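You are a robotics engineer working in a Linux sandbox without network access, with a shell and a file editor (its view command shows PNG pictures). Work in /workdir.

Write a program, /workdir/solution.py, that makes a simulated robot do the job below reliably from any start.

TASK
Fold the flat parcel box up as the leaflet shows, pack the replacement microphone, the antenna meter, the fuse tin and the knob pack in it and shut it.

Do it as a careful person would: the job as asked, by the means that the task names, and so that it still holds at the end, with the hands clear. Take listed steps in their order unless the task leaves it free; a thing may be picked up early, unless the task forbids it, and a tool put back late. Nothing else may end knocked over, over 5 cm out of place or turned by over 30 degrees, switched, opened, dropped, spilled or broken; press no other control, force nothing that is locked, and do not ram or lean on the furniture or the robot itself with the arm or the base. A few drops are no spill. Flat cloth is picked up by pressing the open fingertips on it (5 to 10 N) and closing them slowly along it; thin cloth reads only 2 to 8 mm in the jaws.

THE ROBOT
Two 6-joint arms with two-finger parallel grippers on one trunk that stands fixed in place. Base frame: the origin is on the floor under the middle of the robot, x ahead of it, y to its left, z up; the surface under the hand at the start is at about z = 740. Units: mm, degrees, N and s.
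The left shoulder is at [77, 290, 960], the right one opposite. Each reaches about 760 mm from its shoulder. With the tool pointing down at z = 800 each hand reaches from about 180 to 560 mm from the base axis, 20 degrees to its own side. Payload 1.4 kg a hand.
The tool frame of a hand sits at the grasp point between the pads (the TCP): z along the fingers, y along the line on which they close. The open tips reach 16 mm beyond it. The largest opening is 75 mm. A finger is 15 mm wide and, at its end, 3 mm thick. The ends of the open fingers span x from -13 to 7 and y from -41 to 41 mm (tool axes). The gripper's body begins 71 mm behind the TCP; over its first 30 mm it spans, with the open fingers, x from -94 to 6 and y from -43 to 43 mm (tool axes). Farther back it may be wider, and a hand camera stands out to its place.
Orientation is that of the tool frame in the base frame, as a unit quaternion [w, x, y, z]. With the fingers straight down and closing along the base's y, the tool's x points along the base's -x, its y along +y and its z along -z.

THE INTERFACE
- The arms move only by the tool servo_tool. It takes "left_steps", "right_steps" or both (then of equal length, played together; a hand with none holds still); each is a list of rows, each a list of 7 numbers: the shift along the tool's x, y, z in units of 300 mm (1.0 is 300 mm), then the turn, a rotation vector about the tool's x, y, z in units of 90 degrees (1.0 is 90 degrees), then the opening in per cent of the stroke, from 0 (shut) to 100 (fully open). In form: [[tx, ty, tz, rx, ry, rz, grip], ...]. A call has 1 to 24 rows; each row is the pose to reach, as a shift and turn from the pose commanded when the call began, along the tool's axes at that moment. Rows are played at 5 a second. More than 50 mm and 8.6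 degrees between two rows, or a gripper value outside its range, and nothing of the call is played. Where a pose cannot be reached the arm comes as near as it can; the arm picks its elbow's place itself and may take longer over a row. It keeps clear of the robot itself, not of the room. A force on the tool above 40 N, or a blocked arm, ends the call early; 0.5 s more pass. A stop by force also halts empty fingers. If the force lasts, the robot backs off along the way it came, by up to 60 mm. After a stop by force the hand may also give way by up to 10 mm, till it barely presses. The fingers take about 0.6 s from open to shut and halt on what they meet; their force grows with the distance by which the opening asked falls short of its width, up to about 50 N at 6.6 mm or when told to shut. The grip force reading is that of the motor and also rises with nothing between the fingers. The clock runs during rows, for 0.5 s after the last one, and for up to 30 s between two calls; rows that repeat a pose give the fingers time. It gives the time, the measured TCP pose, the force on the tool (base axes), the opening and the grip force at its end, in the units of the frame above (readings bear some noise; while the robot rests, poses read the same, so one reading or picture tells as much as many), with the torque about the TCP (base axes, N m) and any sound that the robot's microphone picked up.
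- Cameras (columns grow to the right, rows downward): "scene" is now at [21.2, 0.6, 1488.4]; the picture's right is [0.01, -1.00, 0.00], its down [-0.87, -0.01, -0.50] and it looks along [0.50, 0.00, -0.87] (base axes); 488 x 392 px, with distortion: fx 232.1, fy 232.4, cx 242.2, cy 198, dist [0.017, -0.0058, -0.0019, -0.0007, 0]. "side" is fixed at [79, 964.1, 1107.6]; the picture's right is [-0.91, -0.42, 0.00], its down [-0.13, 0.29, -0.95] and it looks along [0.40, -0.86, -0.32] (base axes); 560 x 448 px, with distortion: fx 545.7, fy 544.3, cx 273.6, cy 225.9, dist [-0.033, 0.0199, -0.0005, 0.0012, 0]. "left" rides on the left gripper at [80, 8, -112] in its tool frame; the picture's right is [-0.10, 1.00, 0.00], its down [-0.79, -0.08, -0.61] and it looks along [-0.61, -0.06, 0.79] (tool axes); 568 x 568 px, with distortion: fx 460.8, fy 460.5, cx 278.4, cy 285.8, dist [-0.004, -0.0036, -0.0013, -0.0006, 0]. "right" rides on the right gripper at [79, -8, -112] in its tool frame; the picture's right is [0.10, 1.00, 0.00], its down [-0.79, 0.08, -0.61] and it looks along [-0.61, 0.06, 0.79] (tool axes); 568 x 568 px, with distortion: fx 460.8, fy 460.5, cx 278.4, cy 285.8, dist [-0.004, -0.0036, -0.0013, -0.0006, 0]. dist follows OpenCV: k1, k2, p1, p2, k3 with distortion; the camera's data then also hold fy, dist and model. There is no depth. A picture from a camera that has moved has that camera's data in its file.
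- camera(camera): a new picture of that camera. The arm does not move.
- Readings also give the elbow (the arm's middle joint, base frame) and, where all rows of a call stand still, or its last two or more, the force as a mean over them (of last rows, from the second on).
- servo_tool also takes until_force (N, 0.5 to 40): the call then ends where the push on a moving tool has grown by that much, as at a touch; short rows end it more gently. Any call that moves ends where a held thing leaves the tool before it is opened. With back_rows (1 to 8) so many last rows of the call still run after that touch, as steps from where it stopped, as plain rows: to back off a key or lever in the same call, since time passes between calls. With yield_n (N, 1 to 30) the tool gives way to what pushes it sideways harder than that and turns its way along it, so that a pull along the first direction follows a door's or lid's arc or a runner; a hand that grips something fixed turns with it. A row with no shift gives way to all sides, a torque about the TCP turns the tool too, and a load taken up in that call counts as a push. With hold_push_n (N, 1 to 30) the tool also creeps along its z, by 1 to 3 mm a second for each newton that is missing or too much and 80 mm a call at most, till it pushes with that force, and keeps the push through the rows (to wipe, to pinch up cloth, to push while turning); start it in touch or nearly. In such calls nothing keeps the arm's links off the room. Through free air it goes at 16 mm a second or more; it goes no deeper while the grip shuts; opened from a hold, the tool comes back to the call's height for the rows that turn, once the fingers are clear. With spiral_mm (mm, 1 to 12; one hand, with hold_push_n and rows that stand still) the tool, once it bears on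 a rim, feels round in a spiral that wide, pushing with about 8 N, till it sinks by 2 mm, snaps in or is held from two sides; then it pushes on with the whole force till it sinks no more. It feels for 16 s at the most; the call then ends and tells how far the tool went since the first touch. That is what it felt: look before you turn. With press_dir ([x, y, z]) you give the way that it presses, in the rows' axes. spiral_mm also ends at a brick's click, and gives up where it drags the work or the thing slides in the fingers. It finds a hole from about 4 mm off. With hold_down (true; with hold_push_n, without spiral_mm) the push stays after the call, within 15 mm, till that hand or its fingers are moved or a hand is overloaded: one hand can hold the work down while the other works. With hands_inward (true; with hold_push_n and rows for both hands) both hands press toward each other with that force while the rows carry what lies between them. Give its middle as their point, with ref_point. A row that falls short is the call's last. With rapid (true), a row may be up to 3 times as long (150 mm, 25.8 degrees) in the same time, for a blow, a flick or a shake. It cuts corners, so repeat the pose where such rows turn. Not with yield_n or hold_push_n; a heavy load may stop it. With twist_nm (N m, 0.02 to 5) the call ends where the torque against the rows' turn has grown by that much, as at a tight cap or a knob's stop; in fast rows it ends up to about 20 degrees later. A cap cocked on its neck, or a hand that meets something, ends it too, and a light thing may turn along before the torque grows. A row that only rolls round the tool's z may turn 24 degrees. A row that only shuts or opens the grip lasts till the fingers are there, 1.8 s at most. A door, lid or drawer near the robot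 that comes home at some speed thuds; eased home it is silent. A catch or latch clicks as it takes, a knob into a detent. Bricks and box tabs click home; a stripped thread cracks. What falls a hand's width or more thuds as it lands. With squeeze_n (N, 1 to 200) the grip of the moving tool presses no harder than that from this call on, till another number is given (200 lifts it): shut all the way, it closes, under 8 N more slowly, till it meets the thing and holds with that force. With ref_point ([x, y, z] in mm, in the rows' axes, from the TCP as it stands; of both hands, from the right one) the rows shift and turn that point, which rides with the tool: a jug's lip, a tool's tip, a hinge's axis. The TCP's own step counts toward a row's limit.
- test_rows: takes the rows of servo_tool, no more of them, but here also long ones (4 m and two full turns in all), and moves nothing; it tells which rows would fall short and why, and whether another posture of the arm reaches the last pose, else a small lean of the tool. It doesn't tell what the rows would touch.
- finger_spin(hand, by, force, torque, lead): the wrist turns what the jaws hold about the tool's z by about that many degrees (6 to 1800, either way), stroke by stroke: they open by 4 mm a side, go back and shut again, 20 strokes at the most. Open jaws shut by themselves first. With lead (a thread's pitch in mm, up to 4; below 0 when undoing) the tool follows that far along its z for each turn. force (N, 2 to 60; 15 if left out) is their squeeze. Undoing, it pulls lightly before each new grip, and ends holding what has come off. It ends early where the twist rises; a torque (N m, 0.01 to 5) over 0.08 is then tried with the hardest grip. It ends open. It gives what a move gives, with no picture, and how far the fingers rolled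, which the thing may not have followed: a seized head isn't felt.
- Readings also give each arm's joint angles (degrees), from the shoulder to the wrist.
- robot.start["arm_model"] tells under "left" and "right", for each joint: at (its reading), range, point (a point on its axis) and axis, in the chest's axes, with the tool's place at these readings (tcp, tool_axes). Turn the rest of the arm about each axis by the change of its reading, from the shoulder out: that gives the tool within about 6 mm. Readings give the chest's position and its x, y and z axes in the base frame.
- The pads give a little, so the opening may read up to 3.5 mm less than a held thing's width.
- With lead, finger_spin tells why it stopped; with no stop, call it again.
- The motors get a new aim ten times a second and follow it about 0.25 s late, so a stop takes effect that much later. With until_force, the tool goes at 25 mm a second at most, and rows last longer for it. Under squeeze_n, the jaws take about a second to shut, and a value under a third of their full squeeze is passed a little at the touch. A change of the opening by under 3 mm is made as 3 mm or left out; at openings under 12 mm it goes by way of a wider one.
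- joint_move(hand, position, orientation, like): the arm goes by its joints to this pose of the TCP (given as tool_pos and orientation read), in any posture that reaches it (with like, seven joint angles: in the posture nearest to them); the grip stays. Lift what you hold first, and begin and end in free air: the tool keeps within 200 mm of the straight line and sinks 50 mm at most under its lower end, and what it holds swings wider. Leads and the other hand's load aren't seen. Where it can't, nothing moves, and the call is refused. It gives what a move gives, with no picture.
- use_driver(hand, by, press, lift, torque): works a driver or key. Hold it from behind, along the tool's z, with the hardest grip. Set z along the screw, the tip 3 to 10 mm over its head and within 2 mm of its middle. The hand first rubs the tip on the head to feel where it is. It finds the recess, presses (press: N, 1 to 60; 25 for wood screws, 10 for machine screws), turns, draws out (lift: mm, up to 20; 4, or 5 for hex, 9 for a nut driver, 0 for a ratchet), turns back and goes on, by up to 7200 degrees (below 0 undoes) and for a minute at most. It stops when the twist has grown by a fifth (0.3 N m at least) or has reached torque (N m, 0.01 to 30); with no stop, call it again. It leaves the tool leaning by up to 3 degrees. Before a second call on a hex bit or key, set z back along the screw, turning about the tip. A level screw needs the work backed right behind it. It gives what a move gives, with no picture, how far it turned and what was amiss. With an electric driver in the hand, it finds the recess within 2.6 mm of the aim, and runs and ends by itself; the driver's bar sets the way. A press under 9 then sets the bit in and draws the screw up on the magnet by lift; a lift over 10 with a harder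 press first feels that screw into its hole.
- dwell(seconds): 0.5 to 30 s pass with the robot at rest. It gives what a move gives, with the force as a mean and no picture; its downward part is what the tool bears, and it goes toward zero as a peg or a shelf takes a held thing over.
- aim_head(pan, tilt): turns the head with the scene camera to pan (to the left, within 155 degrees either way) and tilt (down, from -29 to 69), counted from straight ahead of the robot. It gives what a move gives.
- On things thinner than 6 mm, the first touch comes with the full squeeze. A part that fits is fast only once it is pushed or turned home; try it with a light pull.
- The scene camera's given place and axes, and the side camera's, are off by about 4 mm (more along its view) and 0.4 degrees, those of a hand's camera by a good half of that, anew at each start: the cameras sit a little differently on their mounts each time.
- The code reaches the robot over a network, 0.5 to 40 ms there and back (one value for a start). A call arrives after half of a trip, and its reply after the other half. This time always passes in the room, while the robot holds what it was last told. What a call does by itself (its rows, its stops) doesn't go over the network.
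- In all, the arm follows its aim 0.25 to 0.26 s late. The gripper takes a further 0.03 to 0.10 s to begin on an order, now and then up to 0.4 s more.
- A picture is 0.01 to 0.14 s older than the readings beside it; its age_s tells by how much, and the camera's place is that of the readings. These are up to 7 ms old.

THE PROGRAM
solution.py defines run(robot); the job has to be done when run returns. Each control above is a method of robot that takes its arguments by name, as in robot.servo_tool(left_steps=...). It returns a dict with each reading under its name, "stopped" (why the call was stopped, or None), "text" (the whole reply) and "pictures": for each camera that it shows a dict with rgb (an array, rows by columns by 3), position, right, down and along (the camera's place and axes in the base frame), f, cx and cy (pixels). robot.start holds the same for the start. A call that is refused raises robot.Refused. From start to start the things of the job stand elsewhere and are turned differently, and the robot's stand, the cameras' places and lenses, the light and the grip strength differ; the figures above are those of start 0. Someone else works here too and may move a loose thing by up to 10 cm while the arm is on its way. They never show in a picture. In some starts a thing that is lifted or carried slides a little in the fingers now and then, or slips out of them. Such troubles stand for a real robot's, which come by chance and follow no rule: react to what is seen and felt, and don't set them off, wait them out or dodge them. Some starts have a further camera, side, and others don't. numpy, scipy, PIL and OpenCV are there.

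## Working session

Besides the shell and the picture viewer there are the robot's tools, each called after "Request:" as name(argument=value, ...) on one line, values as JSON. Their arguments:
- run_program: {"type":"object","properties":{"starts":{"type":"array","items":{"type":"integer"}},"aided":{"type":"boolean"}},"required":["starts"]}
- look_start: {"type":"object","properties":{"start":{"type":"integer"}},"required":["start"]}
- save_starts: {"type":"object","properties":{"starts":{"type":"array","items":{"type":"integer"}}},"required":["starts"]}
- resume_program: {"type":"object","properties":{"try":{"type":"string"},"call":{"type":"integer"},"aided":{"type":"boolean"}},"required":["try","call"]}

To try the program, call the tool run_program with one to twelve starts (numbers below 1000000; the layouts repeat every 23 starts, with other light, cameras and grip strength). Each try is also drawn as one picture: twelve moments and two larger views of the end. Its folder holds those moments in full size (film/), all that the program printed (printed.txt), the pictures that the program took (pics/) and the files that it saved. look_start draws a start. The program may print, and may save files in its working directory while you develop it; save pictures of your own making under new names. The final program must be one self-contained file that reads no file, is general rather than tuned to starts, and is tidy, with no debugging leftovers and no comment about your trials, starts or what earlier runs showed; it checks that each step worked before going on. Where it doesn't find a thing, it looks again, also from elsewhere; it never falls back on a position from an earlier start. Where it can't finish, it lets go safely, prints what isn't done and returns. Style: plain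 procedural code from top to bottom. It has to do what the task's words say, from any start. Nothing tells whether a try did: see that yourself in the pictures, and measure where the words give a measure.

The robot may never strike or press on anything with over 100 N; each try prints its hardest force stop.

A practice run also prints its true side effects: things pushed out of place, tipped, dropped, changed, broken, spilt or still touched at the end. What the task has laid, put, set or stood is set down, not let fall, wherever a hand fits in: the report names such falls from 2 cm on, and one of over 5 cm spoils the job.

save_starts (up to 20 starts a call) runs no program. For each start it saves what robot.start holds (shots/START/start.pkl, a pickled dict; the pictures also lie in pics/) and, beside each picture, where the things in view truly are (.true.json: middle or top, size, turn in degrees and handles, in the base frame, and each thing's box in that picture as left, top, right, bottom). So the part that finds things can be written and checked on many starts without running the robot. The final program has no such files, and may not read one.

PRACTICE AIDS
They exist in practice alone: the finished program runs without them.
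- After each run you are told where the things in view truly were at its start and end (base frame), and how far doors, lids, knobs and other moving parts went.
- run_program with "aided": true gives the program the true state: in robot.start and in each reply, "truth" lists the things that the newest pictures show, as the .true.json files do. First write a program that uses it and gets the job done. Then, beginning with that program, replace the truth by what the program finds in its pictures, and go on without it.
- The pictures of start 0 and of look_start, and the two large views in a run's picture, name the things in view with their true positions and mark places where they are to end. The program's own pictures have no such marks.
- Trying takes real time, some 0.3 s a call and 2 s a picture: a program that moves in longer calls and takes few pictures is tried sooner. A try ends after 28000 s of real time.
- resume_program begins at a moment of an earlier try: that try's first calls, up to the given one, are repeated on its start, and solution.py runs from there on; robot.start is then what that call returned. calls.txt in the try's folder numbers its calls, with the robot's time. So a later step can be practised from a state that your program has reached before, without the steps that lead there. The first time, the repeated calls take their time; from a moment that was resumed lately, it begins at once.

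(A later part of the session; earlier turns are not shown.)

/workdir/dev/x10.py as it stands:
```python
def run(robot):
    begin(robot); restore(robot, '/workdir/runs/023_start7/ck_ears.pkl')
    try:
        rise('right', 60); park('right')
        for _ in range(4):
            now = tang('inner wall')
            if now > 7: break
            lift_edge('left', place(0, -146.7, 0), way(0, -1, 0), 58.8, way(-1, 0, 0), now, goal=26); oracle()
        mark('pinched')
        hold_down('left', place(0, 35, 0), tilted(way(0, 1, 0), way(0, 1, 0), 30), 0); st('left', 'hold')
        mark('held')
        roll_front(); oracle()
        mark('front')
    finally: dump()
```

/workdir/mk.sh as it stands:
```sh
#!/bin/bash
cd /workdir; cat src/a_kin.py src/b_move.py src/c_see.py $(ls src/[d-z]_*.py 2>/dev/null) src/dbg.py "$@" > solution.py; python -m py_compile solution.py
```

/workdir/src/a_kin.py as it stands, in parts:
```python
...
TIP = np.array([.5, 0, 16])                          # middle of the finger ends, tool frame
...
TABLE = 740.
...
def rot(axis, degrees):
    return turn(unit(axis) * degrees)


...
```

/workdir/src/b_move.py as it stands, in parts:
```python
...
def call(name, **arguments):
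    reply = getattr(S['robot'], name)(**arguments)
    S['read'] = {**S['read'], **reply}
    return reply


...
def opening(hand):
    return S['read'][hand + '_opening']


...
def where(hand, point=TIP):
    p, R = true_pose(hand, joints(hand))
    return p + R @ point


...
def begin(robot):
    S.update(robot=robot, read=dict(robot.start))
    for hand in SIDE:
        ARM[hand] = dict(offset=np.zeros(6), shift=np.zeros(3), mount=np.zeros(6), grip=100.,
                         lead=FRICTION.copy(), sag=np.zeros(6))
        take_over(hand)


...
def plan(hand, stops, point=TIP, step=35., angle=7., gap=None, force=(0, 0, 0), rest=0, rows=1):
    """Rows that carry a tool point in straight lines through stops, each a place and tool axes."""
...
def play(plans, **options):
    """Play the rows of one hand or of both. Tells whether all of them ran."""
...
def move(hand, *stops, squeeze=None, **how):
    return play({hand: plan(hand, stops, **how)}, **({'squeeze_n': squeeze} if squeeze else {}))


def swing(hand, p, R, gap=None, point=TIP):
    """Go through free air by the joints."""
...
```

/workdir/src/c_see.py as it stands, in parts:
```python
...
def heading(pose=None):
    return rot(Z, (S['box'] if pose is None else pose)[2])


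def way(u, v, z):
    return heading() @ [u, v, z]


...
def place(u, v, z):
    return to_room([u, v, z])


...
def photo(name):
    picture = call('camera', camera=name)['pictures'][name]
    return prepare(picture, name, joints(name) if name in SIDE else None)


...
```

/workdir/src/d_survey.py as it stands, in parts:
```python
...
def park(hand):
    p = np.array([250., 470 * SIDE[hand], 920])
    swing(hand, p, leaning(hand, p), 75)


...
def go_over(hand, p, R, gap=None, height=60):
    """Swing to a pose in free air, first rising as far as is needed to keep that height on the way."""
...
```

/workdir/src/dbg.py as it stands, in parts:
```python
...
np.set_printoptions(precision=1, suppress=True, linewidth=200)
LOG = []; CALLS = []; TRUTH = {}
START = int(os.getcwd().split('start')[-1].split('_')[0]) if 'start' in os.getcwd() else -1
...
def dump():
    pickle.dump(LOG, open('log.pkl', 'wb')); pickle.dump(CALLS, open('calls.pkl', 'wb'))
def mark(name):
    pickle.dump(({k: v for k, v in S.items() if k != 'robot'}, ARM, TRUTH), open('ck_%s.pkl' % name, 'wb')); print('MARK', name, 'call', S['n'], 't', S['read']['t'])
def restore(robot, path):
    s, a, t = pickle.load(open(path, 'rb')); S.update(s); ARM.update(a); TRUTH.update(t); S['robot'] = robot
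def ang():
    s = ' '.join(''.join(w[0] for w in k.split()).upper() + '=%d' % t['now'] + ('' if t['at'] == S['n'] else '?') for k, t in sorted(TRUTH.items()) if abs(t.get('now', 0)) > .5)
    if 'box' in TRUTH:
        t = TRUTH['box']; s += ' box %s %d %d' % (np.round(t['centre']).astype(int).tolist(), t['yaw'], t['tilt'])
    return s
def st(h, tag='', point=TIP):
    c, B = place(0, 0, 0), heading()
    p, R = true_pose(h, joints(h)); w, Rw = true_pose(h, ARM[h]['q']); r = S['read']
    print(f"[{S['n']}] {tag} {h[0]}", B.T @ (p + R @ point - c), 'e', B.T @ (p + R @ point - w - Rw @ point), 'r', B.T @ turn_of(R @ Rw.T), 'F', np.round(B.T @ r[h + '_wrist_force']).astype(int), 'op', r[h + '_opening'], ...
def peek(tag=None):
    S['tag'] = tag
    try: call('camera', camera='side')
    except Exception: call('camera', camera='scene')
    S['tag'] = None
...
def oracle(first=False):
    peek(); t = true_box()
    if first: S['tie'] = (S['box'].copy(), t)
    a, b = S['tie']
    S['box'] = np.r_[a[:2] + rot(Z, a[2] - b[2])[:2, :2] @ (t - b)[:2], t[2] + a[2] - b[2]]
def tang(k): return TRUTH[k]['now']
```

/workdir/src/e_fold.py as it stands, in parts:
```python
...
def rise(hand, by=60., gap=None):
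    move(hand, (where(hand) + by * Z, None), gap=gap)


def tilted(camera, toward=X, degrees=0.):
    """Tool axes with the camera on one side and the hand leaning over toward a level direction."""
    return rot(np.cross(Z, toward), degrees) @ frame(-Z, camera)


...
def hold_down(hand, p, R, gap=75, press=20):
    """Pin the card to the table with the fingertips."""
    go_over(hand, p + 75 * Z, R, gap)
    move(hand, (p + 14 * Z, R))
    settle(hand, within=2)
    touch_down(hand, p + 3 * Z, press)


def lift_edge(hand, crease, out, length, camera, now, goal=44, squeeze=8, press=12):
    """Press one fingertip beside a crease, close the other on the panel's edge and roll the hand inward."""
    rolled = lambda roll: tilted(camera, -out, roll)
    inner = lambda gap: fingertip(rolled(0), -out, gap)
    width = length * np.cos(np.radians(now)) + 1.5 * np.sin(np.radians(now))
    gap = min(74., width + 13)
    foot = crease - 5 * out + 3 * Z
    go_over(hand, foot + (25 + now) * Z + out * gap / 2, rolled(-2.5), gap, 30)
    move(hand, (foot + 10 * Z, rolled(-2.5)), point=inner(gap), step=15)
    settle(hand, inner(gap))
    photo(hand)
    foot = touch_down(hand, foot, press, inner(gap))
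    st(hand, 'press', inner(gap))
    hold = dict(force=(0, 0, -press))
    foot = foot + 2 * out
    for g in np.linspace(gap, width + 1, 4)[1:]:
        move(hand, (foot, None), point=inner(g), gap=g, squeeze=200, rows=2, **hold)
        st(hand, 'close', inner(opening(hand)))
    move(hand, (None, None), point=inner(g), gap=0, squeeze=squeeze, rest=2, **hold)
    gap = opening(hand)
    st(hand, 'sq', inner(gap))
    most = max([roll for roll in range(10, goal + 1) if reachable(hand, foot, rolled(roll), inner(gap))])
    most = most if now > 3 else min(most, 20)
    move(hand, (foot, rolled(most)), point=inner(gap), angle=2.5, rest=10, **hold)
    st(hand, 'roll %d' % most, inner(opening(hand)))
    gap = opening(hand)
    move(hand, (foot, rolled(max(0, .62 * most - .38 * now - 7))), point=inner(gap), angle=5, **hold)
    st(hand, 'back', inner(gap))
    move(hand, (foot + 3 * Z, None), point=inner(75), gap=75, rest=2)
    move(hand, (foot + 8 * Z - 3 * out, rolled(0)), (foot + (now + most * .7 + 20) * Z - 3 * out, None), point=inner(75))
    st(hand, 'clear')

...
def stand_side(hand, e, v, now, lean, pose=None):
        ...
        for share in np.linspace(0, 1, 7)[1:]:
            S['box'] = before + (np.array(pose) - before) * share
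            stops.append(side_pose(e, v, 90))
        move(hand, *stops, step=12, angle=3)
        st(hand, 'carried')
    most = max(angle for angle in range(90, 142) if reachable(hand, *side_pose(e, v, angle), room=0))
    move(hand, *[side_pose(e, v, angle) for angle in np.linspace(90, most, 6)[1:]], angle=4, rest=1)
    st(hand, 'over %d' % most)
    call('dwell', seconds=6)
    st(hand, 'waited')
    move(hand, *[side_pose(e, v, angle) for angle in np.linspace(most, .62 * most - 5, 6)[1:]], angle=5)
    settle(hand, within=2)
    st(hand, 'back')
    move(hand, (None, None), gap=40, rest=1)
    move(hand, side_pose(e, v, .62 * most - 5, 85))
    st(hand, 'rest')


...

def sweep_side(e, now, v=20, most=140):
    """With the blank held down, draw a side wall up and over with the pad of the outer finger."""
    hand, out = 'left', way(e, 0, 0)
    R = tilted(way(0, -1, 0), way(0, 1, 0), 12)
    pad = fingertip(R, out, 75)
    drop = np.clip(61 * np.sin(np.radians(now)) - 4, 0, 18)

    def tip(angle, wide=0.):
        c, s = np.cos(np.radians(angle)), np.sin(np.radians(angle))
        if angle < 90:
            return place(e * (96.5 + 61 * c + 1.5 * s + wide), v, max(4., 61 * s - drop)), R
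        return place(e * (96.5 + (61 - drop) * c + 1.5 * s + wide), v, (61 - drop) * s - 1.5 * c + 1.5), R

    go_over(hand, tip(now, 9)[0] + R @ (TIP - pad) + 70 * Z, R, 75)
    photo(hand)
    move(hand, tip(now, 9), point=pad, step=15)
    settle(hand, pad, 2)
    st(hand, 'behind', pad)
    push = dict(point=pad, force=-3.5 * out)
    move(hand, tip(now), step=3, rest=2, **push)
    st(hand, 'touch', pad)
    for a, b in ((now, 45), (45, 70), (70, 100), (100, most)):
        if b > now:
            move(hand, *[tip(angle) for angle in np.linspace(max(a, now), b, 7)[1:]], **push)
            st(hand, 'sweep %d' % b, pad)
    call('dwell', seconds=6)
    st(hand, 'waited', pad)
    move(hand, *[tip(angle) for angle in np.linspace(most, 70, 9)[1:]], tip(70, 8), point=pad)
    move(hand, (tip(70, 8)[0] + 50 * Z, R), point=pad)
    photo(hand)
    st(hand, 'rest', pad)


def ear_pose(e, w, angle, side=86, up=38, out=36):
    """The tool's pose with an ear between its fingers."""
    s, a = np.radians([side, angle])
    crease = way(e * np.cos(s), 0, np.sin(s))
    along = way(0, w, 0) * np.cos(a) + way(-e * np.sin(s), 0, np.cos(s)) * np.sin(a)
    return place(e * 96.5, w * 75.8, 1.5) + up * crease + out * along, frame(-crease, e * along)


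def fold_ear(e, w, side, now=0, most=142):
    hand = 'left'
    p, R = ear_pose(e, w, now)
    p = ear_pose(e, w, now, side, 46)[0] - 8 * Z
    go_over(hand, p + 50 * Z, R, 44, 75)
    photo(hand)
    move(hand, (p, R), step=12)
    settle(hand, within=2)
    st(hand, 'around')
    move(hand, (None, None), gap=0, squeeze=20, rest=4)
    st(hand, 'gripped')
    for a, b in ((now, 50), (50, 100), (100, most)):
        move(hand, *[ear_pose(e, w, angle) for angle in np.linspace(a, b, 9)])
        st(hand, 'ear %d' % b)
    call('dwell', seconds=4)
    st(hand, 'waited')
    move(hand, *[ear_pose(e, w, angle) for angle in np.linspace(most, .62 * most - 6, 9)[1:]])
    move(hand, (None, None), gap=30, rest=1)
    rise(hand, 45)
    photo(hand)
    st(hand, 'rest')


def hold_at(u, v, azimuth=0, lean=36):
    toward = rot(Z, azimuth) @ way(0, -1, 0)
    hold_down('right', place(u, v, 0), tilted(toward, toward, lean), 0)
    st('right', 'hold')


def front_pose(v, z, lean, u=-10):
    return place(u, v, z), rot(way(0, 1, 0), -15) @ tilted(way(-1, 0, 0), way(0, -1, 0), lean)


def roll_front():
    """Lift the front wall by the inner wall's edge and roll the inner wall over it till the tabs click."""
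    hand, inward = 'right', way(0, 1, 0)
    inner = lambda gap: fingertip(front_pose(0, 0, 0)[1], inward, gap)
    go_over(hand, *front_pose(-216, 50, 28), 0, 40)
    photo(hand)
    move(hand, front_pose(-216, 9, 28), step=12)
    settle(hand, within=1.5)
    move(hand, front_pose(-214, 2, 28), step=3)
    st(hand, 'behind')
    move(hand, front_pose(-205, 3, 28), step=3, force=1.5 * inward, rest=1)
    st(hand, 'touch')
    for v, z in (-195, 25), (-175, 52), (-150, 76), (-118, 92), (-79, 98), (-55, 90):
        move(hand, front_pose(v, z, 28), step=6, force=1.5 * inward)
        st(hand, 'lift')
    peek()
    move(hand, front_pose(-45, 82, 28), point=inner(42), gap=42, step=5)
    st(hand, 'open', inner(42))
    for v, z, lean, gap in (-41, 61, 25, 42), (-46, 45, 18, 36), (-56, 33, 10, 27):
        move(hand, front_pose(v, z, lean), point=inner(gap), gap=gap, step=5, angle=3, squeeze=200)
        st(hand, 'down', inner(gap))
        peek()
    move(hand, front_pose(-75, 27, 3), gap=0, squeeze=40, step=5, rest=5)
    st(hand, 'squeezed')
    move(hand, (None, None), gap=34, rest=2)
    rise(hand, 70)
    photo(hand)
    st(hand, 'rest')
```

Request:
resume_program(try="023_start7", call=334, aided=true)

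```text
start 7: the program ran to its end; ended at 669 s after 119 calls; force stops 0; side effects: pz box is still touched; picture: runs/024_start7/film.png
truly, at the start (base frame, mm): flat parcel box middle [440.0, 136.0, 741.0], turned 7.0 degrees; replacement microphone middle [419.0, -250.0, 752.0], turned -96.0 degrees; flat parcel box inside top [440.0, 138.0, 743.0], turned 7.0 degrees; antenna meter middle [541.0, -155.0, 751.0], turned 112.0 degrees; fuse tin middle [448.0, -146.0, 749.0], turned 87.0 degrees; knob pack middle [325.0, -83.0, 750.0], turned -172.0 degrees; flat parcel box left side middle [314.0, 121.0, 741.0], turned to 0.0 degrees (shut 90.0, open 0.0); flat parcel box left front ear middle [326.0, 17.0, 741.0], turned to -0.0 degrees (shut 90.0, open 0.0); flat parcel box left back ear middle [302.0, 226.0, 741.0], turned to 0.0 degrees (shut 90.0, open 0.0); flat parcel box inner wall middle [461.0, -40.0, 741.0], turned to -0.0 degrees (shut 90.0, open 0.0); flat parcel box front wall middle [453.0, 27.0, 741.0], turned to -0.0 degrees (shut 90.0, open 0.0); flat parcel box back wall middle [427.0, 245.0, 741.0], turned to -0.0 degrees (shut 90.0, open 0.0); flat parcel box wall top middle [457.0, -7.0, 741.0], turned to -0.0 degrees (shut 90.0, open 0.0); flat parcel box left lid wing middle [300.0, 339.0, 741.0], turned to 0.0 degrees (shut 90.0, open 0.0); flat parcel box right side middle [566.0, 151.0, 741.0], turned to -0.0 degrees (shut 90.0, open 0.0); flat parcel box lid middle [415.0, 349.0, 741.0], turned to 0.0 degrees (shut 90.0, open 0.0)
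truly, at the end (base frame, mm): flat parcel box middle [387.0, 171.0, 741.0], turned -1.0 degrees; replacement microphone middle [419.0, -250.0, 752.0], turned -96.0 degrees; flat parcel box inside top [387.0, 172.0, 743.0], turned -1.0 degrees; antenna meter middle [541.0, -155.0, 751.0], turned 112.0 degrees; fuse tin middle [448.0, -146.0, 749.0], turned 87.0 degrees; knob pack middle [325.0, -83.0, 750.0], turned -171.0 degrees; flat parcel box back wall middle [388.0, 280.0, 741.0], turned to 0.1 degrees (shut 90.0, open 0.0); flat parcel box left back ear middle [316.0, 252.0, 776.0], turned to 81.2 degrees (shut 90.0, open 0.0); flat parcel box right back ear middle [463.0, 251.0, 778.0], turned to 79.4 degrees (shut 90.0, open 0.0); flat parcel box left front ear middle [313.0, 91.0, 776.0], turned to 80.6 degrees (shut 90.0, open 0.0); flat parcel box right side middle [490.0, 169.0, 771.0], turned to 76.4 degrees (shut 90.0, open 0.0); flat parcel box left side middle [286.0, 172.0, 772.0], turned to 81.7 degrees (shut 90.0, open 0.0); flat parcel box right front ear middle [462.0, 84.0, 778.0], turned to 70.4 degrees (shut 90.0, open 0.0); flat parcel box front wall middle [385.0, 61.0, 742.0], turned to 0.1 degrees (shut 90.0, open 0.0); flat parcel box wall top middle [385.0, 27.0, 742.0], turned to 0.0 degrees (shut 90.0, open 0.0); flat parcel box inner wall middle [384.0, -6.0, 742.0], turned to 0.2 degrees (shut 90.0, open 0.0)
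truly, parts that move: flat parcel box left side turns from 90 (shut) to 0 (open) degrees: 0 at the start, 0 to 137.9 on the way, 81.7 at the end; flat parcel box left front ear turns from 90 (shut) to 0 (open) degrees: -0 at the start, -4.6 to 141.2 on the way, 80.6 at the end; flat parcel box left back ear turns from 90 (shut) to 0 (open) degrees: 0 at the start, -4.8 to 141.9 on the way, 81.2 at the end; flat parcel box inner wall turns from 90 (shut) to 0 (open) degrees: -0 at the start, -0.1 to 14.5 on the way, 0.2 at the end; flat parcel box front wall turns from 90 (shut) to 0 (open) degrees: -0 at the start, -3.6 to 0.6 on the way, 0.1 at the end; flat parcel box back wall turns from 90 (shut) to 0 (open) degrees: -0 at the start, -1 to 0.5 on the way, 0.1 at the end; flat parcel box wall top turns from 90 (shut) to 0 (open) degrees: -0 at the start, -0.4 to 10.5 on the way, 0 at the end; flat parcel box left lid wing turns from 90 (shut) to 0 (open) degrees: 0 at the start, 0 to 0.2 on the way, 0.1 at the end
-2.5 37.2  4.6] e [-2.5  2.2 -0.5] r [0.7 0.3 0. ] F [-1 -1 22] op 0.0 0.0 LBE=81 LFE=80 LS=81 RBE=79 RFE=70 RS=76 box [386, 171, 741] -1 0 
MARK held call 426 t 637.6
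[433] behind r [ -11.5 -214.7    2.2] e [-1.5 -0.7  0.2] r [-0.1  0.1  0.1] F [-1 -1  1] op 0.0 39.0 LBE=81 LFE=80 LS=81 RBE=79 RFE=70 RS=76 box [386, 171, 741] -1 0 
[434] touch r [  -2.7 -199.3    9.7] e [7.3 5.7 6.7] r [ 1.7 -1.2  0.1] F [-2 -3  1] op 0.0 39.2 LBE=81 LFE=80 LS=81 RBE=79 RFE=70 RS=76 box [386, 171, 741] -1 0 
[435] lift r [  -5.2 -189.7   29.7] e [4.8 5.3 4.7] r [ 1.7 -0.8  0.3] F [ 0  0 -2] op 0.0 38.4 LBE=81 LFE=80 LS=81 RBE=79 RFE=70 RS=76 box [386, 171, 741] -1 0 
[436] lift r [  -4.7 -169.2   57.3] e [5.3 5.8 5.3] r [ 1.6 -1.   0.3] F [ 0  0 -3] op 0.0 39.0 LBE=81 LFE=80 LS=81 RBE=79 RFE=70 RS=76 box [386, 171, 741] -1 0 
[437] lift r [  -4.9 -145.1   79.9] e [5.1 4.9 3.9] r [ 1.5 -0.9  0.3] F [ 0  0 -3] op 0.0 39.2 LBE=81 LFE=80 LS=81 RBE=79 RFE=70 RS=76 box [386, 171, 741] -1 0 
[438] lift r [  -6.2 -111.7   99.5] e [3.8 6.3 7.5] r [ 1.8 -0.8  0.5] F [-3 -3  1] op 0.0 39.2 LBE=81 LFE=80 LS=81 RBE=79 RFE=70 RS=76 box [387, 171, 741] -1 0 
[439] lift r [ -6.4 -73.  105.6] e [3.6 6.  7.6] r [ 1.7 -0.8  0.5] F [-3 -4  0] op 0.0 38.4 LBE=81 LFE=80 LS=81 RBE=79 RFE=70 RS=76 box [387, 171, 741] -1 0 
[440] lift r [ -5.5 -49.6  97.6] e [4.5 5.4 7.6] r [ 1.9 -0.6  0.4] F [-3 -4  0] op 0.0 38.6 LBE=81 LFE=80 LS=81 RBE=79 RFE=70 RS=76 box [387, 171, 741] -1 0 
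[442] open r [-12.8 -44.8  82.8] e [-2.8  0.2  0.8] r [-0.   0.2  0. ] F [0 0 1] op 42.3 0.1 LBE=81 LFE=80 LS=81 RBE=79 RFE=70 RS=76 box [387, 171, 741] -1 0 ROOM 34
[443] down r [ -5.5 -43.6  62.7] e [ 4.5 -2.6  1.7] r [ 0.1  0.  -0.5] F [-3 -5  1] op 42.3 0.1 LBE=81 LFE=80 LS=81 RBE=79 RFE=70 RS=76 box [387, 171, 741] -1 0 ROOM 39
[445] down r [ -5.7 -46.7  49.2] e [ 4.3 -0.7  4.2] r [ 0.9 -0.1 -0.1] F [-3 -4  0] op 36.4 0.2 LBE=81 LFE=80 LS=81 RBE=79 RFE=70 RS=76 box [387, 171, 741] -1 0 ROOM 36
[447] down r [ -5.2 -54.6  37.9] e [4.8 1.4 4.9] r [ 0.9 -0.2  0.1] F [-3 -5  1] op 27.3 0.0 LBE=81 LFE=80 LS=81 RBE=79 RFE=70 RS=76 box [387, 171, 741] -1 0 ROOM 37
[449] squeezed r [ -8.1 -76.4  29.5] e [ 1.9 -1.4  2.5] r [ 0.3  0.1 -0.1] F [-4 -5  1] op 0.0 2.9 LBE=81 LFE=80 LS=81 RBE=79 RFE=70 RS=76 box [387, 171, 741] -1 0 ROOM 30
[452] rest r [ -2.8 -71.4 103.7] e [3.9 5.  2.9] r [ 1.3 -0.6 -0.2] F [-1 -1 -1] op 33.9 0.0 LBE=81 LFE=80 LS=81 RBE=79 RFE=70 RS=76 box [387, 171, 741] -1 0 ROOM 30
MARK front call 453 t 668.7
```

```bash
cd /workdir && sed -E 's/ (LBE|LFE|RBE|RFE)=(79|80|81|82)\??//g' runs/024_start7/printed.txt | cut -c1-190 | head -32
```

```text
[348] press l [  -1.2 -142.7    1.9] e [-1.2 -1.  -0.3] r [-0.5  0.5  0.2] F [-3  5 14] op 71.8 0.0 LS=82 RFE=64 RS=76 box [386, 172, 742] -1 0 
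[349] close l [  -1.4 -143.5    1.6] e [-1.4 -0.3 -0.7] r [-0.4  0.5  0.1] F [ 0  1 15] op 68.9 3.8 LS=82 RFE=64 RS=76 box [386, 171, 742] -1 0 
[350] close l [  -1.2 -146.2    1.8] e [-1.2 -3.  -0.5] r [-0.5  0.5  0.3] F [ 1  0 11] op 64.8 5.1 LS=82 RFE=64 RS=76 box [386, 171, 742] -1 0 
[351] close l [  -0.6 -147.4    1.6] e [-0.6 -4.2 -0.6] r [-0.7  0.1  0.3] F [ 3 -2 10] op 60.9 6.2 IW=0 LS=82 RFE=64 RS=76 box [386, 171, 742] -1 0 
[352] sq l [  -0.5 -148.1    2.3] e [-0.5 -4.7  0.1] r [-0.9  0.   0.3] F [ 2 -3 10] op 60.5 6.0 IW=0 LS=82 RFE=64 RS=76 box [386, 171, 742] -1 0 
[353] roll 20 l [  -1.3 -147.8    3.7] e [-1.3 -3.   1.1] r [-0.2  0.2  0.4] F [ 2 -3 10] op 58.1 8.2 IW=14 LS=81 RFE=68 RS=76 WT=8 box [386, 172, 742] -1 0 
[354] back l [  -0.3 -148.5    2.2] e [-0.3 -4.8  0. ] r [-1.9  0.7 -0.1] F [-3  2 13] op 58.1 8.4 IW=8 LS=81 RFE=68 RS=76 WT=1 box [386, 172, 742] -1 0 
[356] clear l [   0.1 -176.5   29.1] e [ 0.1  1.7 -7.1] r [0.1 0.5 0.1] F [-1  0 -2] op 74.9 0.0 LS=81 RFE=68 RS=76 box [386, 172, 742] -1 0 
[368] press l [  -2.4 -142.2    2. ] e [-2.4 -0.5 -0.8] r [-0.4  0.6  0. ] F [ 2  2 16] op 71.8 0.1 LS=81 RFE=68 RS=76 box [386, 172, 742] -1 0 
[369] close l [  -2.  -143.6    1.6] e [-2.  -0.3 -1.3] r [-0.4  0.5  0. ] F [ 1  3 15] op 68.6 4.5 LS=81 RFE=68 RS=76 box [386, 172, 742] -1 0 
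[370] close l [  -1.8 -145.8    2.1] e [-1.8 -1.8 -0.7] r [-0.4  0.3  0.3] F [ 3 -3 10] op 63.3 0.5 LS=81 RFE=68 RS=76 box [386, 171, 742] -1 0 
[371] close l [  -1.4 -146.9    2. ] e [-1.4 -3.6 -0.8] r [-0.6 -0.1  0.2] F [ 2 -4 10] op 60.5 6.3 LS=81 RFE=68 RS=76 box [386, 171, 742] -1 0 
[372] sq l [  -0.9 -146.8    2.4] e [-0.9 -3.4 -0.5] r [-0.7 -0.1  0.3] F [ 1 -3  9] op 60.5 5.9 LS=81 RFE=68 RS=76 box [386, 171, 742] -1 0 
[373] roll 20 l [  -2.1 -149.5    4.6] e [-2.1 -3.   0.8] r [-0.2  0.1  0.1] F [ 2 -3  9] op 54.6 7.7 IW=14 LS=81 RFE=68 RS=76 WT=8 box [386, 172, 742] -1 0 
[374] back l [  -1.3 -149.7    2.1] e [-1.3 -6.  -0.7] r [-1.7  0.2 -0.3] F [-3  2 13] op 54.9 8.2 IW=8 LS=81 RFE=68 RS=76 WT=1 box [386, 172, 742] -1 0 
[376] clear l [  -0.7 -178.5   32. ] e [-0.7 -0.3 -4.8] r [ 0.1  0.  -0.4] F [ 0  0 -2] op 74.9 0.0 LS=81 RFE=68 RS=76 box [386, 173, 742] -1 0 
[388] press l [   0.1 -144.2    1.4] e [ 0.1 -2.5 -0.8] r [-0.6 -0.1  0.1] F [ 0 -2 15] op 70.7 0.1 LS=81 RFE=68 RS=76 box [386, 173, 741] -1 0 
[389] close l [  -0.4 -144.7    1.5] e [-0.4 -1.  -0.7] r [-0.5  0.1  0.1] F [ 2 -2 16] op 67.9 0.5 LS=81 RFE=68 RS=76 box [386, 172, 742] -1 0 
[390] close l [   0.6 -145.6    2.4] e [ 0.6 -2.   0.2] r [-0.6 -0.2  0.6] F [ 4 -4 10] op 64.0 0.0 LS=81 RFE=68 RS=76 box [386, 172, 742] -1 0 
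[391] close l [   0.  -145.9    1.6] e [ 0.  -2.9 -0.6] r [-0.5 -0.1  0.4] F [ 2 -4  9] op 61.2 7.8 LS=81 RFE=68 RS=76 box [386, 172, 742] -1 0 
[392] sq l [  -0.  -146.4    1.9] e [-0.  -3.4 -0.3] r [-0.6 -0.2  0.4] F [ 3 -4  9] op 61.2 7.4 IW=0 LS=81 RFE=68 RS=76 box [386, 172, 742] -1 0 
[393] roll 20 l [  -0.2 -144.3    3.3] e [-0.2 -0.5  1. ] r [ 0.2 -0.3  0.7] F [ 2 -3  9] op 60.9 4.8 IW=12 LS=81 RFE=70 RS=76 WT=10 box [386, 172, 742] -1 0 
[394] back l [  -0.1 -144.6    1.9] e [-0.1 -0.9 -0.3] r [-1.5  0.4  0.1] F [-3  3 13] op 61.2 6.7 IW=6 LS=81 RFE=70 RS=76 WT=3 box [386, 172, 742] -1 0 
[396] clear l [   1.4 -177.9   34.7] e [ 1.4  0.3 -1.9] r [-0.4 -0.1 -0. ] F [ 0 -1 -1] op 74.9 0.0 LS=81 RFE=70 RS=76 WT=0 box [386, 172, 742] -1 0 
[408] press l [   0.8 -143.7    1.7] e [ 0.8 -2.  -0.7] r [-0.6 -0.2  0. ] F [-2  4 14] op 72.1 0.1 LS=81 RFE=70 RS=76 box [386, 172, 742] -1 0 
[409] close l [   0.5 -144.6    2.1] e [ 0.5 -1.4 -0.4] r [-0.5 -0.3  0. ] F [ 1  0 15] op 68.9 4.2 LS=81 RFE=70 RS=76 box [386, 171, 742] -1 0 
[410] close l [   1.2 -145.9    1.9] e [ 1.2 -2.3 -0.5] r [-0.4 -0.5  0.2] F [ 3 -2 10] op 64.0 0.4 LS=81 RFE=70 RS=76 box [386, 170, 742] -1 0 
[411] close l [   0.6 -148.     2.1] e [ 0.6 -4.8 -0.3] r [-0.6 -0.4  0.1] F [ 3 -4  9] op 60.9 5.5 LS=81 RFE=70 RS=76 box [386, 170, 742] -1 0 
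[412] sq l [   0.6 -147.4    2.1] e [ 0.6 -4.2 -0.3] r [-0.7 -0.4  0.1] F [ 2 -4  9] op 60.9 5.2 LS=81 RFE=70 RS=76 box [386, 170, 742] -1 0 
[413] roll 20 l [   0.2 -148.     4. ] e [ 0.2 -2.8  1. ] r [-0.  -0.4  0.4] F [ 2 -3  8] op 57.7 5.9 IW=13 LS=81 RFE=70 RS=76 WT=9 box [386, 171, 741] -1 0 
[414] back l [   1.1 -148.8    2.2] e [ 1.1 -5.1 -0.2] r [-1.7  0.1 -0.2] F [-2  1 13] op 58.1 6.7 IW=7 LS=81 RFE=70 RS=76 WT=1 box [386, 171, 742] -1 0 
[416] clear l [   2.1 -178.7   32.8] e [ 2.1 -0.5 -3.9] r [-0.5 -0.  -0.2] F [ 1  0 -2] op 74.9 0.1 LS=81 RFE=70 RS=76 box [386, 171, 742] -1 0 
```

```bash
cd /workdir && python - <<'EOF'
s=open('src/e_fold.py').read()
s=s.replace("def lift_edge(hand, crease, out, length, camera, now, goal=44, squeeze=8, press=12):","def lift_edge(hand, crease, out, length, camera, now, goal=44, back=0, squeeze=8, press=12):")
s=s.replace("    rolled = lambda roll: tilted(camera, -out, roll)\n","    rolled = lambda roll: rot(np.cross(out, Z), roll) @ tilted(camera, camera, back)\n")
s=s.replace("go_over(hand, foot + (25 + now) * Z + out * gap / 2, rolled(-2.5), gap, 30)","go_over(hand, foot + 85 * Z + out * gap / 2, rolled(-2.5), gap, 85)\n    move(hand, (foot + 25 * Z, None), point=inner(gap))")
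s=s.replace("    most = most if now > 3 else min(most, 20)\n","")
s=s.replace("""    for g in np.linspace(gap, width + 1, 4)[1:]:
        move(hand, (foot, None), point=inner(g), gap=g, squeeze=200, rows=2, **hold)
        st(hand, 'close', inner(opening(hand)))
""","""    rows = []
    for g in np.linspace(gap, width + 1, 4)[1:]:
        rows += plan(hand, [(foot, None)], point=inner(g), gap=g, rows=2, **hold)
    play({hand: rows}, squeeze_n=200)
""")
s=s.replace("go_over(hand, p + 75 * Z, R, gap)","go_over(hand, p + 90 * Z, R, gap, 85)")
open('src/e_fold.py','w').write(s)
s=open('src/dbg.py').read()
s=s.replace("""for k, t in sorted(TRUTH.items()) if abs(t.get('now', 0)) > .5)""","""for k, t in sorted(TRUTH.items()) if 'now' in t and abs(t['now'] - SHOWN.get(k, 0)) > 1.2)
    for k, t in TRUTH.items():
        if 'now' in t and abs(t['now'] - SHOWN.get(k, 0)) > 1.2: SHOWN[k] = t['now']""")
s=s.replace("LOG = []; CALLS = []; TRUTH = {}","LOG = []; CALLS = []; TRUTH = {}; SHOWN = {}")
open('src/dbg.py','w').write(s)
s=open('dev/x10.py').read()
s=s.replace("lift_edge('left', place(0, -146.7, 0), way(0, -1, 0), 58.8, way(-1, 0, 0), now, goal=26)","lift_edge('left', place(-22, -146, 0), way(0, -1, 0), 59.5, way(-1, 0, 0), now, goal=40, back=12)")
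open('dev/x10.py','w').write(s)
EOF
./mk.sh dev/x10.py
```

```text
(no output)
```

Request:
resume_program(try="023_start7", call=334, aided=true)

```text
start 7: the program crashed; ended at 583 s after 52 calls; force stops 0; side effects: pz box is still touched; pz box inner is still touched; picture: runs/025_start7/film.png
truly, at the start (base frame, mm): flat parcel box middle [440.0, 136.0, 741.0], turned 7.0 degrees; replacement microphone middle [419.0, -250.0, 752.0], turned -96.0 degrees; flat parcel box inside top [440.0, 138.0, 743.0], turned 7.0 degrees; antenna meter middle [541.0, -155.0, 751.0], turned 112.0 degrees; fuse tin middle [448.0, -146.0, 749.0], turned 87.0 degrees; knob pack middle [325.0, -83.0, 750.0], turned -172.0 degrees; flat parcel box left side middle [314.0, 121.0, 741.0], turned to 0.0 degrees (shut 90.0, open 0.0); flat parcel box left front ear middle [326.0, 17.0, 741.0], turned to -0.0 degrees (shut 90.0, open 0.0); flat parcel box left back ear middle [302.0, 226.0, 741.0], turned to 0.0 degrees (shut 90.0, open 0.0); flat parcel box inner wall middle [461.0, -40.0, 741.0], turned to -0.0 degrees (shut 90.0, open 0.0); flat parcel box front wall middle [453.0, 27.0, 741.0], turned to -0.0 degrees (shut 90.0, open 0.0); flat parcel box back wall middle [427.0, 245.0, 741.0], turned to -0.0 degrees (shut 90.0, open 0.0); flat parcel box wall top middle [457.0, -7.0, 741.0], turned to -0.0 degrees (shut 90.0, open 0.0); flat parcel box left lid wing middle [300.0, 339.0, 741.0], turned to 0.0 degrees (shut 90.0, open 0.0); flat parcel box right side middle [566.0, 151.0, 741.0], turned to -0.0 degrees (shut 90.0, open 0.0); flat parcel box lid middle [415.0, 349.0, 741.0], turned to 0.0 degrees (shut 90.0, open 0.0)
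truly, at the end (base frame, mm): flat parcel box middle [387.0, 174.0, 741.0], turned -1.0 degrees; replacement microphone middle [419.0, -250.0, 752.0], turned -96.0 degrees; flat parcel box inside top [387.0, 175.0, 743.0], turned -1.0 degrees; antenna meter middle [541.0, -155.0, 751.0], turned 112.0 degrees; fuse tin middle [448.0, -146.0, 749.0], turned 87.0 degrees; knob pack middle [325.0, -84.0, 750.0], turned -171.0 degrees; flat parcel box inner wall middle [386.0, 135.0, 813.0], turned to 48.2 degrees (shut 90.0, open 0.0); flat parcel box wall top middle [385.0, 104.0, 805.0], turned to 24.2 degrees (shut 90.0, open 0.0); flat parcel box back wall middle [388.0, 284.0, 741.0], turned to 0.1 degrees (shut 90.0, open 0.0); flat parcel box front wall middle [385.0, 99.0, 772.0], turned to 97.1 degrees (shut 90.0, open 0.0); flat parcel box right back ear middle [467.0, 254.0, 780.0], turned to 79.5 degrees (shut 90.0, open 0.0); flat parcel box left back ear middle [309.0, 255.0, 780.0], turned to 81.3 degrees (shut 90.0, open 0.0); flat parcel box left front ear middle [303.0, 115.0, 778.0], turned to 122.0 degrees (shut 90.0, open 0.0); flat parcel box right front ear middle [468.0, 112.0, 778.0], turned to 122.1 degrees (shut 90.0, open 0.0); flat parcel box right side middle [493.0, 172.0, 770.0], turned to 70.9 degrees (shut 90.0, open 0.0); flat parcel box left side middle [280.0, 176.0, 770.0], turned to 71.0 degrees (shut 90.0, open 0.0)
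truly, parts that move: flat parcel box left side turns from 90 (shut) to 0 (open) degrees: 0 at the start, 0 to 82 on the way, 71 at the end; flat parcel box left front ear turns from 90 (shut) to 0 (open) degrees: -0 at the start, -0 to 130.8 on the way, 122 at the end; flat parcel box left back ear turns from 90 (shut) to 0 (open) degrees: 0 at the start, 0 to 81.6 on the way, 81.3 at the end; flat parcel box inner wall turns from 90 (shut) to 0 (open) degrees: -0 at the start, -0 to 48.4 on the way, 48.2 at the end; flat parcel box front wall turns from 90 (shut) to 0 (open) degrees: -0 at the start, -0.7 to 99.6 on the way, 97.1 at the end; flat parcel box back wall turns from 90 (shut) to 0 (open) degrees: -0 at the start, -0 to 0.1 on the way, 0.1 at the end; flat parcel box wall top turns from 90 (shut) to 0 (open) degrees: -0 at the start, -1.2 to 25.5 on the way, 24.2 at the end; flat parcel box left lid wing turns from 90 (shut) to 0 (open) degrees: 0 at the start, 0 to 0 on the way, 0 at the end
41.0 FW=2 IW=19 WT=3 box [386, 174, 741] -1 0 
[372] lift r [  -3.1 -186.2   49. ] e [  6.9 -11.2  -3. ] r [-1.9 -0.7 -1.3] F [ 0 -4 -1] op 0.0 40.7 FW=6 IW=30 WT=9 box [386, 174, 741] -1 0 
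[373] lift r [  -2.4 -158.7   73.7] e [ 7.6 -8.7 -2.3] r [-1.4 -1.  -1.1] F [ 1 -3 -3] op 0.0 40.9 FW=15 IW=45 WT=14 box [386, 174, 741] -1 0 
[374] lift r [  -2.  -120.8   98.3] e [ 8.  -2.8  6.3] r [ 0.2 -1.6 -0.6] F [-3 -6  1] op 0.0 41.1 FW=39 IW=48 box [386, 174, 741] -1 0 
[375] lift r [ -2.4 -74.3 110. ] e [ 7.6  4.7 12. ] r [ 1.8 -1.6  0.1] F [-2 -5  1] op 0.0 41.2 FW=69 IW=43 LFE=84 LS=79 RFE=82 RS=73 WT=10 box [387, 174, 741] -1 0 
[376] lift r [ -1.5 -47.2 106.1] e [ 8.5  7.8 16.1] r [ 2.5 -1.8  0.1] F [-3 -5  1] op 0.0 40.7 FW=85 LFE=88 RFE=87 box [387, 174, 741] -1 0 
[378] open r [ -4.3 -30.  105. ] e [ 5.7 15.  23. ] r [ 3.6 -2.   0.2] F [0 1 5] op 42.7 0.8 FW=90 IW=46 LFE=90 RFE=93 box [387, 174, 741] -1 0 ROOM 34
[379] down r [ -3.2 -25.2  99. ] e [ 6.8 15.8 38. ] r [ 5.6 -1.1  0.4] F [-5 -7  9] op 42.3 0.0 FW=93 LFE=108 RFE=101 box [387, 174, 741] -1 0 ROOM 39
[381] down r [ -2.8 -24.6  90.1] e [ 7.2 21.4 45.1] r [ 6.2 -1.6  1.1] F [-4 -6 10] op 36.0 0.1 FW=95 IW=47 LFE=122 LS=77 RFE=110 WT=15 box [387, 174, 741] -1 0 ROOM 36
[383] down r [ -1.  -28.2  81.4] e [ 9.  27.8 48.4] r [ 7.2 -2.5  1.4] F [-5 -4 12] op 26.9 0.0 FW=96 LFE=124 LS=74 RFE=116 RS=72 WT=21 box [387, 174, 741] -1 0 ROOM 37
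[385] squeezed r [  0.6 -49.3  71.7] e [10.6 25.7 44.7] r [ 6.1 -2.4  0.8] F [-5 -5 11] op 0.0 2.6 FW=99 LFE=130 LS=71 RFE=130 WT=25 box [387, 174, 741] -1 0 ROOM 30
Traceback (most recent call last):
  File "solution.py", line 933, in run
    roll_front(); oracle()
    ~~~~~~~~~~^^
  File "solution.py", line 867, in roll_front
    rise(hand, 70)
    ~~~~^^^^^^^^^^
  File "solution.py", line 654, in rise
    move(hand, (where(hand) + by * Z, None), gap=gap)
    ~~~~^^^^^^^^^^^^^^^^^^^^^^^^^^^^^^^^^^^^^^^^^^^^^
  File "solution.py", line 243, in move
    return play({hand: plan(hand, stops, **how)}, **({'squeeze_n': squeeze} if squeeze else {}))
                       ~~~~^^^^^^^^^^^^^^^^^^^^
  File "solution.py", line 195, in plan
    raise GiveUp('a pose is out of the %s arm\'s reach' % hand)
<run_path>.GiveUp: a pose is out of the right arm's reach
```

```bash
cd /workdir && cut -c1-190 runs/025_start7/printed.txt | head -16
```

```text
[347] press l [ -24.9 -141.5    3.5] e [-2.9 -0.5 -0.5] r [-0.7  1.3  0.2] F [ 2  0 17] op 71.8 0.0 LBE=81 LFE=81 LS=82 RBE=79 RFE=80 RS=76 box [386, 172, 742] -1 0 
[349] sq l [ -23.7 -145.5    3.8] e [-1.7 -3.2 -0.3] r [-1.1  0.8  0.4] F [ 2 -3 11] op 61.9 6.4  box [386, 171, 742] -1 0 
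[351] roll 40 l [ -24.9 -146.9    7.1] e [-2.9 -1.   0.6] r [-0.7  0.8 -0.1] F [-1  0 16] op 54.2 11.5 IW=35 RFE=78 WT=6 box [386, 173, 742] -1 0 
[352] back l [ -23.3 -149.2    5.3] e [-1.3 -6.2  1.3] r [-2.4  1.1 -0.3] F [-3  1 14] op 54.2 11.1 IW=21 RFE=77 WT=0 box [386, 173, 742] -1 0 
[354] clear l [ -20.  -177.3   46. ] e [ 2.   0.2 -6.1] r [-0.1  0.2  0. ] F [0 0 0] op 74.9 0.1 IW=13 box [386, 174, 742] -1 0 
MARK pinched call 355 t 543.0
[363] hold l [-4.6 37.3  4.4] e [-4.6  2.3 -0.8] r [0.6 1.  0. ] F [-1 -1 24] op 0.0 0.0  box [386, 174, 741] -1 0 
MARK held call 363 t 554.8
[369] behind r [  -8.5 -215.3    3.3] e [ 1.5 -1.3  1.3] r [-0.  -0.3 -0.2] F [-1 -1  2] op 0.0 40.4  box [386, 174, 741] -1 0 
[370] touch r [  -4.  -203.9    7.9] e [6.  1.1 4.9] r [ 1.  -1.  -0.1] F [-2 -5  1] op 0.0 40.7  box [386, 174, 741] -1 0 
[371] lift r [  -2.8 -199.9   25.2] e [ 7.2 -4.9  0.2] r [-0.7 -1.  -0.8] F [ 1 -3 -2] op 0.0 41.0 FW=2 IW=19 WT=3 box [386, 174, 741] -1 0 
[372] lift r [  -3.1 -186.2   49. ] e [  6.9 -11.2  -3. ] r [-1.9 -0.7 -1.3] F [ 0 -4 -1] op 0.0 40.7 FW=6 IW=30 WT=9 box [386, 174, 741] -1 0 
[373] lift r [  -2.4 -158.7   73.7] e [ 7.6 -8.7 -2.3] r [-1.4 -1.  -1.1] F [ 1 -3 -3] op 0.0 40.9 FW=15 IW=45 WT=14 box [386, 174, 741] -1 0 
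[374] lift r [  -2.  -120.8   98.3] e [ 8.  -2.8  6.3] r [ 0.2 -1.6 -0.6] F [-3 -6  1] op 0.0 41.1 FW=39 IW=48 box [386, 174, 741] -1 0 
[375] lift r [ -2.4 -74.3 110. ] e [ 7.6  4.7 12. ] r [ 1.8 -1.6  0.1] F [-2 -5  1] op 0.0 41.2 FW=69 IW=43 LFE=84 LS=79 RFE=82 RS=73 WT=10 box [387, 174, 741] -1 0 
[376] lift r [ -1.5 -47.2 106.1] e [ 8.5  7.8 16.1] r [ 2.5 -1.8  0.1] F [-3 -5  1] op 0.0 40.7 FW=85 LFE=88 RFE=87 box [387, 174, 741] -1 0 
```

```bash
cd /workdir && python - <<'EOF'
s=open('src/e_fold.py').read()
a=s.index("    push = dict(point=pad, force=-3.5 * out)"); b=s.index("    call('dwell', seconds=6)\n    st(hand, 'waited', pad)")
s=s[:a]+'''    def normal(angle):
        slope = np.radians(np.interp(angle, (45, 90, 180), (90, 90, 180)))
        return way(-e * np.sin(slope), 0, np.cos(slope))

    rows = plan(hand, [tip(now)], pad, step=3, force=3.5 * normal(now), rest=2)
    for angle in np.arange(most, now, -5)[::-1]:
        rows += plan(hand, [tip(angle)], pad, force=3.3 * normal(angle))
    play({hand: rows})
    for force in np.arange(4.5, 12, 1.2):
        u, _, z = heading().T @ (where(hand, pad) - place(96.5 * e, v, 1.5))
        angle = np.degrees(np.arctan2(z, e * u)) + 2
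        st(hand, 'over %.1f' % angle, pad)
        if angle > most - 1.5:
            break
        move(hand, (None, None), point=pad, force=force * normal(most), rest=1)
'''+s[b:]
s=s.replace("def sweep_side(e, now, v=20, most=140):","def sweep_side(e, now, v=20, most=150):")
s=s.replace("""    move(hand, *[tip(angle) for angle in np.linspace(most, 70, 9)[1:]], tip(70, 8), point=pad)
    move(hand, (tip(70, 8)[0] + 50 * Z, R), point=pad)
""","""    move(hand, *[tip(angle) for angle in np.linspace(most, 80, 11)[1:]], tip(80, 8), point=pad)
    move(hand, (tip(80, 8)[0] + 50 * Z, R), point=pad)
""")
s=s.replace("go_over(hand, tip(now, 9)[0] + R @ (TIP - pad) + 70 * Z, R, 75)","go_over(hand, tip(now, 9)[0] + R @ (TIP - pad) + (95 - tip(now)[0][2] + TABLE) * Z, R, 75, 85)")
s=s.replace("def ear_pose(e, w, angle, side=86,","def ear_pose(e, w, angle, side=87,")
s=s.replace("go_over(hand, p + 50 * Z, R, 44, 75)","go_over(hand, p + 50 * Z, R, 44, 85)")
s=s.replace("""    for a, b in ((now, 50), (50, 100), (100, most)):
        move(hand, *[ear_pose(e, w, angle) for angle in np.linspace(a, b, 9)])
        st(hand, 'ear %d' % b)
    call('dwell', seconds=4)
""","""    move(hand, *[ear_pose(e, w, angle) for angle in np.linspace(now, most, 22)])
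    call('dwell', seconds=4)
""")
a=s.index("    for v, z in (-195, 25)"); b=s.index("    move(hand, (None, None), gap=34")
s=s[:a]+'''    for v, z, f, g in (-197, 28, 1.5, .5), (-180, 55, 1.5, .7), (-150, 80, 1.5, .6), (-115, 95, 1.6, .2), (-79, 98, 1.7, -.5), (-55, 89, 2, -1.8):
        move(hand, front_pose(v, z, 28), step=6, force=way(0, f, g))
        st(hand, 'lift')
    peek()
    move(hand, front_pose(-46, 79, 28), point=inner(42), gap=42, step=5, force=way(0, 1.5, -2.7))
    st(hand, 'open', inner(42))
    for v, z, lean, gap, g in (-41, 63, 25, 42, -3), (-45, 46, 18, 37, -3), (-55, 34, 10, 28, -2):
        move(hand, front_pose(v, z, lean), point=inner(gap), gap=gap, step=5, angle=3, squeeze=200, force=way(0, 1, g))
        st(hand, 'down', inner(gap))
        peek()
    move(hand, front_pose(-75, 29, 3), gap=0, squeeze=40, step=5, rest=5)
    st(hand, 'squeezed')
'''+s[b:]
s=s.replace("""    rise(hand, 70)
    photo(hand)
    st(hand, 'rest')""","""    move(hand, front_pose(-78, 70, 6), front_pose(-90, 100, 20))
    photo(hand)
    st(hand, 'rest')""")
s=s.replace("go_over(hand, *front_pose(-216, 50, 28), 0, 40)","go_over(hand, *front_pose(-216, 60, 28), 0, 50)")
open('src/e_fold.py','w').write(s)
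EOF
cat > dev/x11.py <<'EOF'
def run(robot):
    begin(robot); restore(robot, '/workdir/runs/023_start7/ck_sides.pkl')
    try:
        sweep_side(-1, tang('left side')); oracle()
        sweep_side(1, tang('right side')); oracle()
        mark('sides')
        rise('left', 30); swing('left', place(0, 90, 130), tilted(way(0, 1, 0)))
        rise('right', 40); hold_at(80, -197, 20, 40)
        fold_ear(-1, -1, tang('left side')); oracle()
        swing('left', place(0, 40, 130), tilted(way(0, 1, 0)))
        rise('right', 40); hold_at(-60, -192, -30)
        fold_ear(1, -1, tang('right side')); oracle()
        fold_ear(-1, 1, tang('left side')); oracle()
        fold_ear(1, 1, tang('right side')); oracle()
        mark('ears')
        rise('right', 60); park('right')
        for _ in range(3):
            now = tang('inner wall')
            if now > 7: break
            lift_edge('left', place(-22, -146, 0), way(0, -1, 0), 59.5, way(-1, 0, 0), now, goal=40, back=12); oracle()
        hold_down('left', place(0, 35, 0), tilted(way(0, 1, 0), way(0, 1, 0), 30), 0); st('left', 'hold')
        mark('held')
        roll_front(); oracle()
        mark('front')
    finally: dump()
EOF
./mk.sh dev/x11.py
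```

```text
(no output)
```

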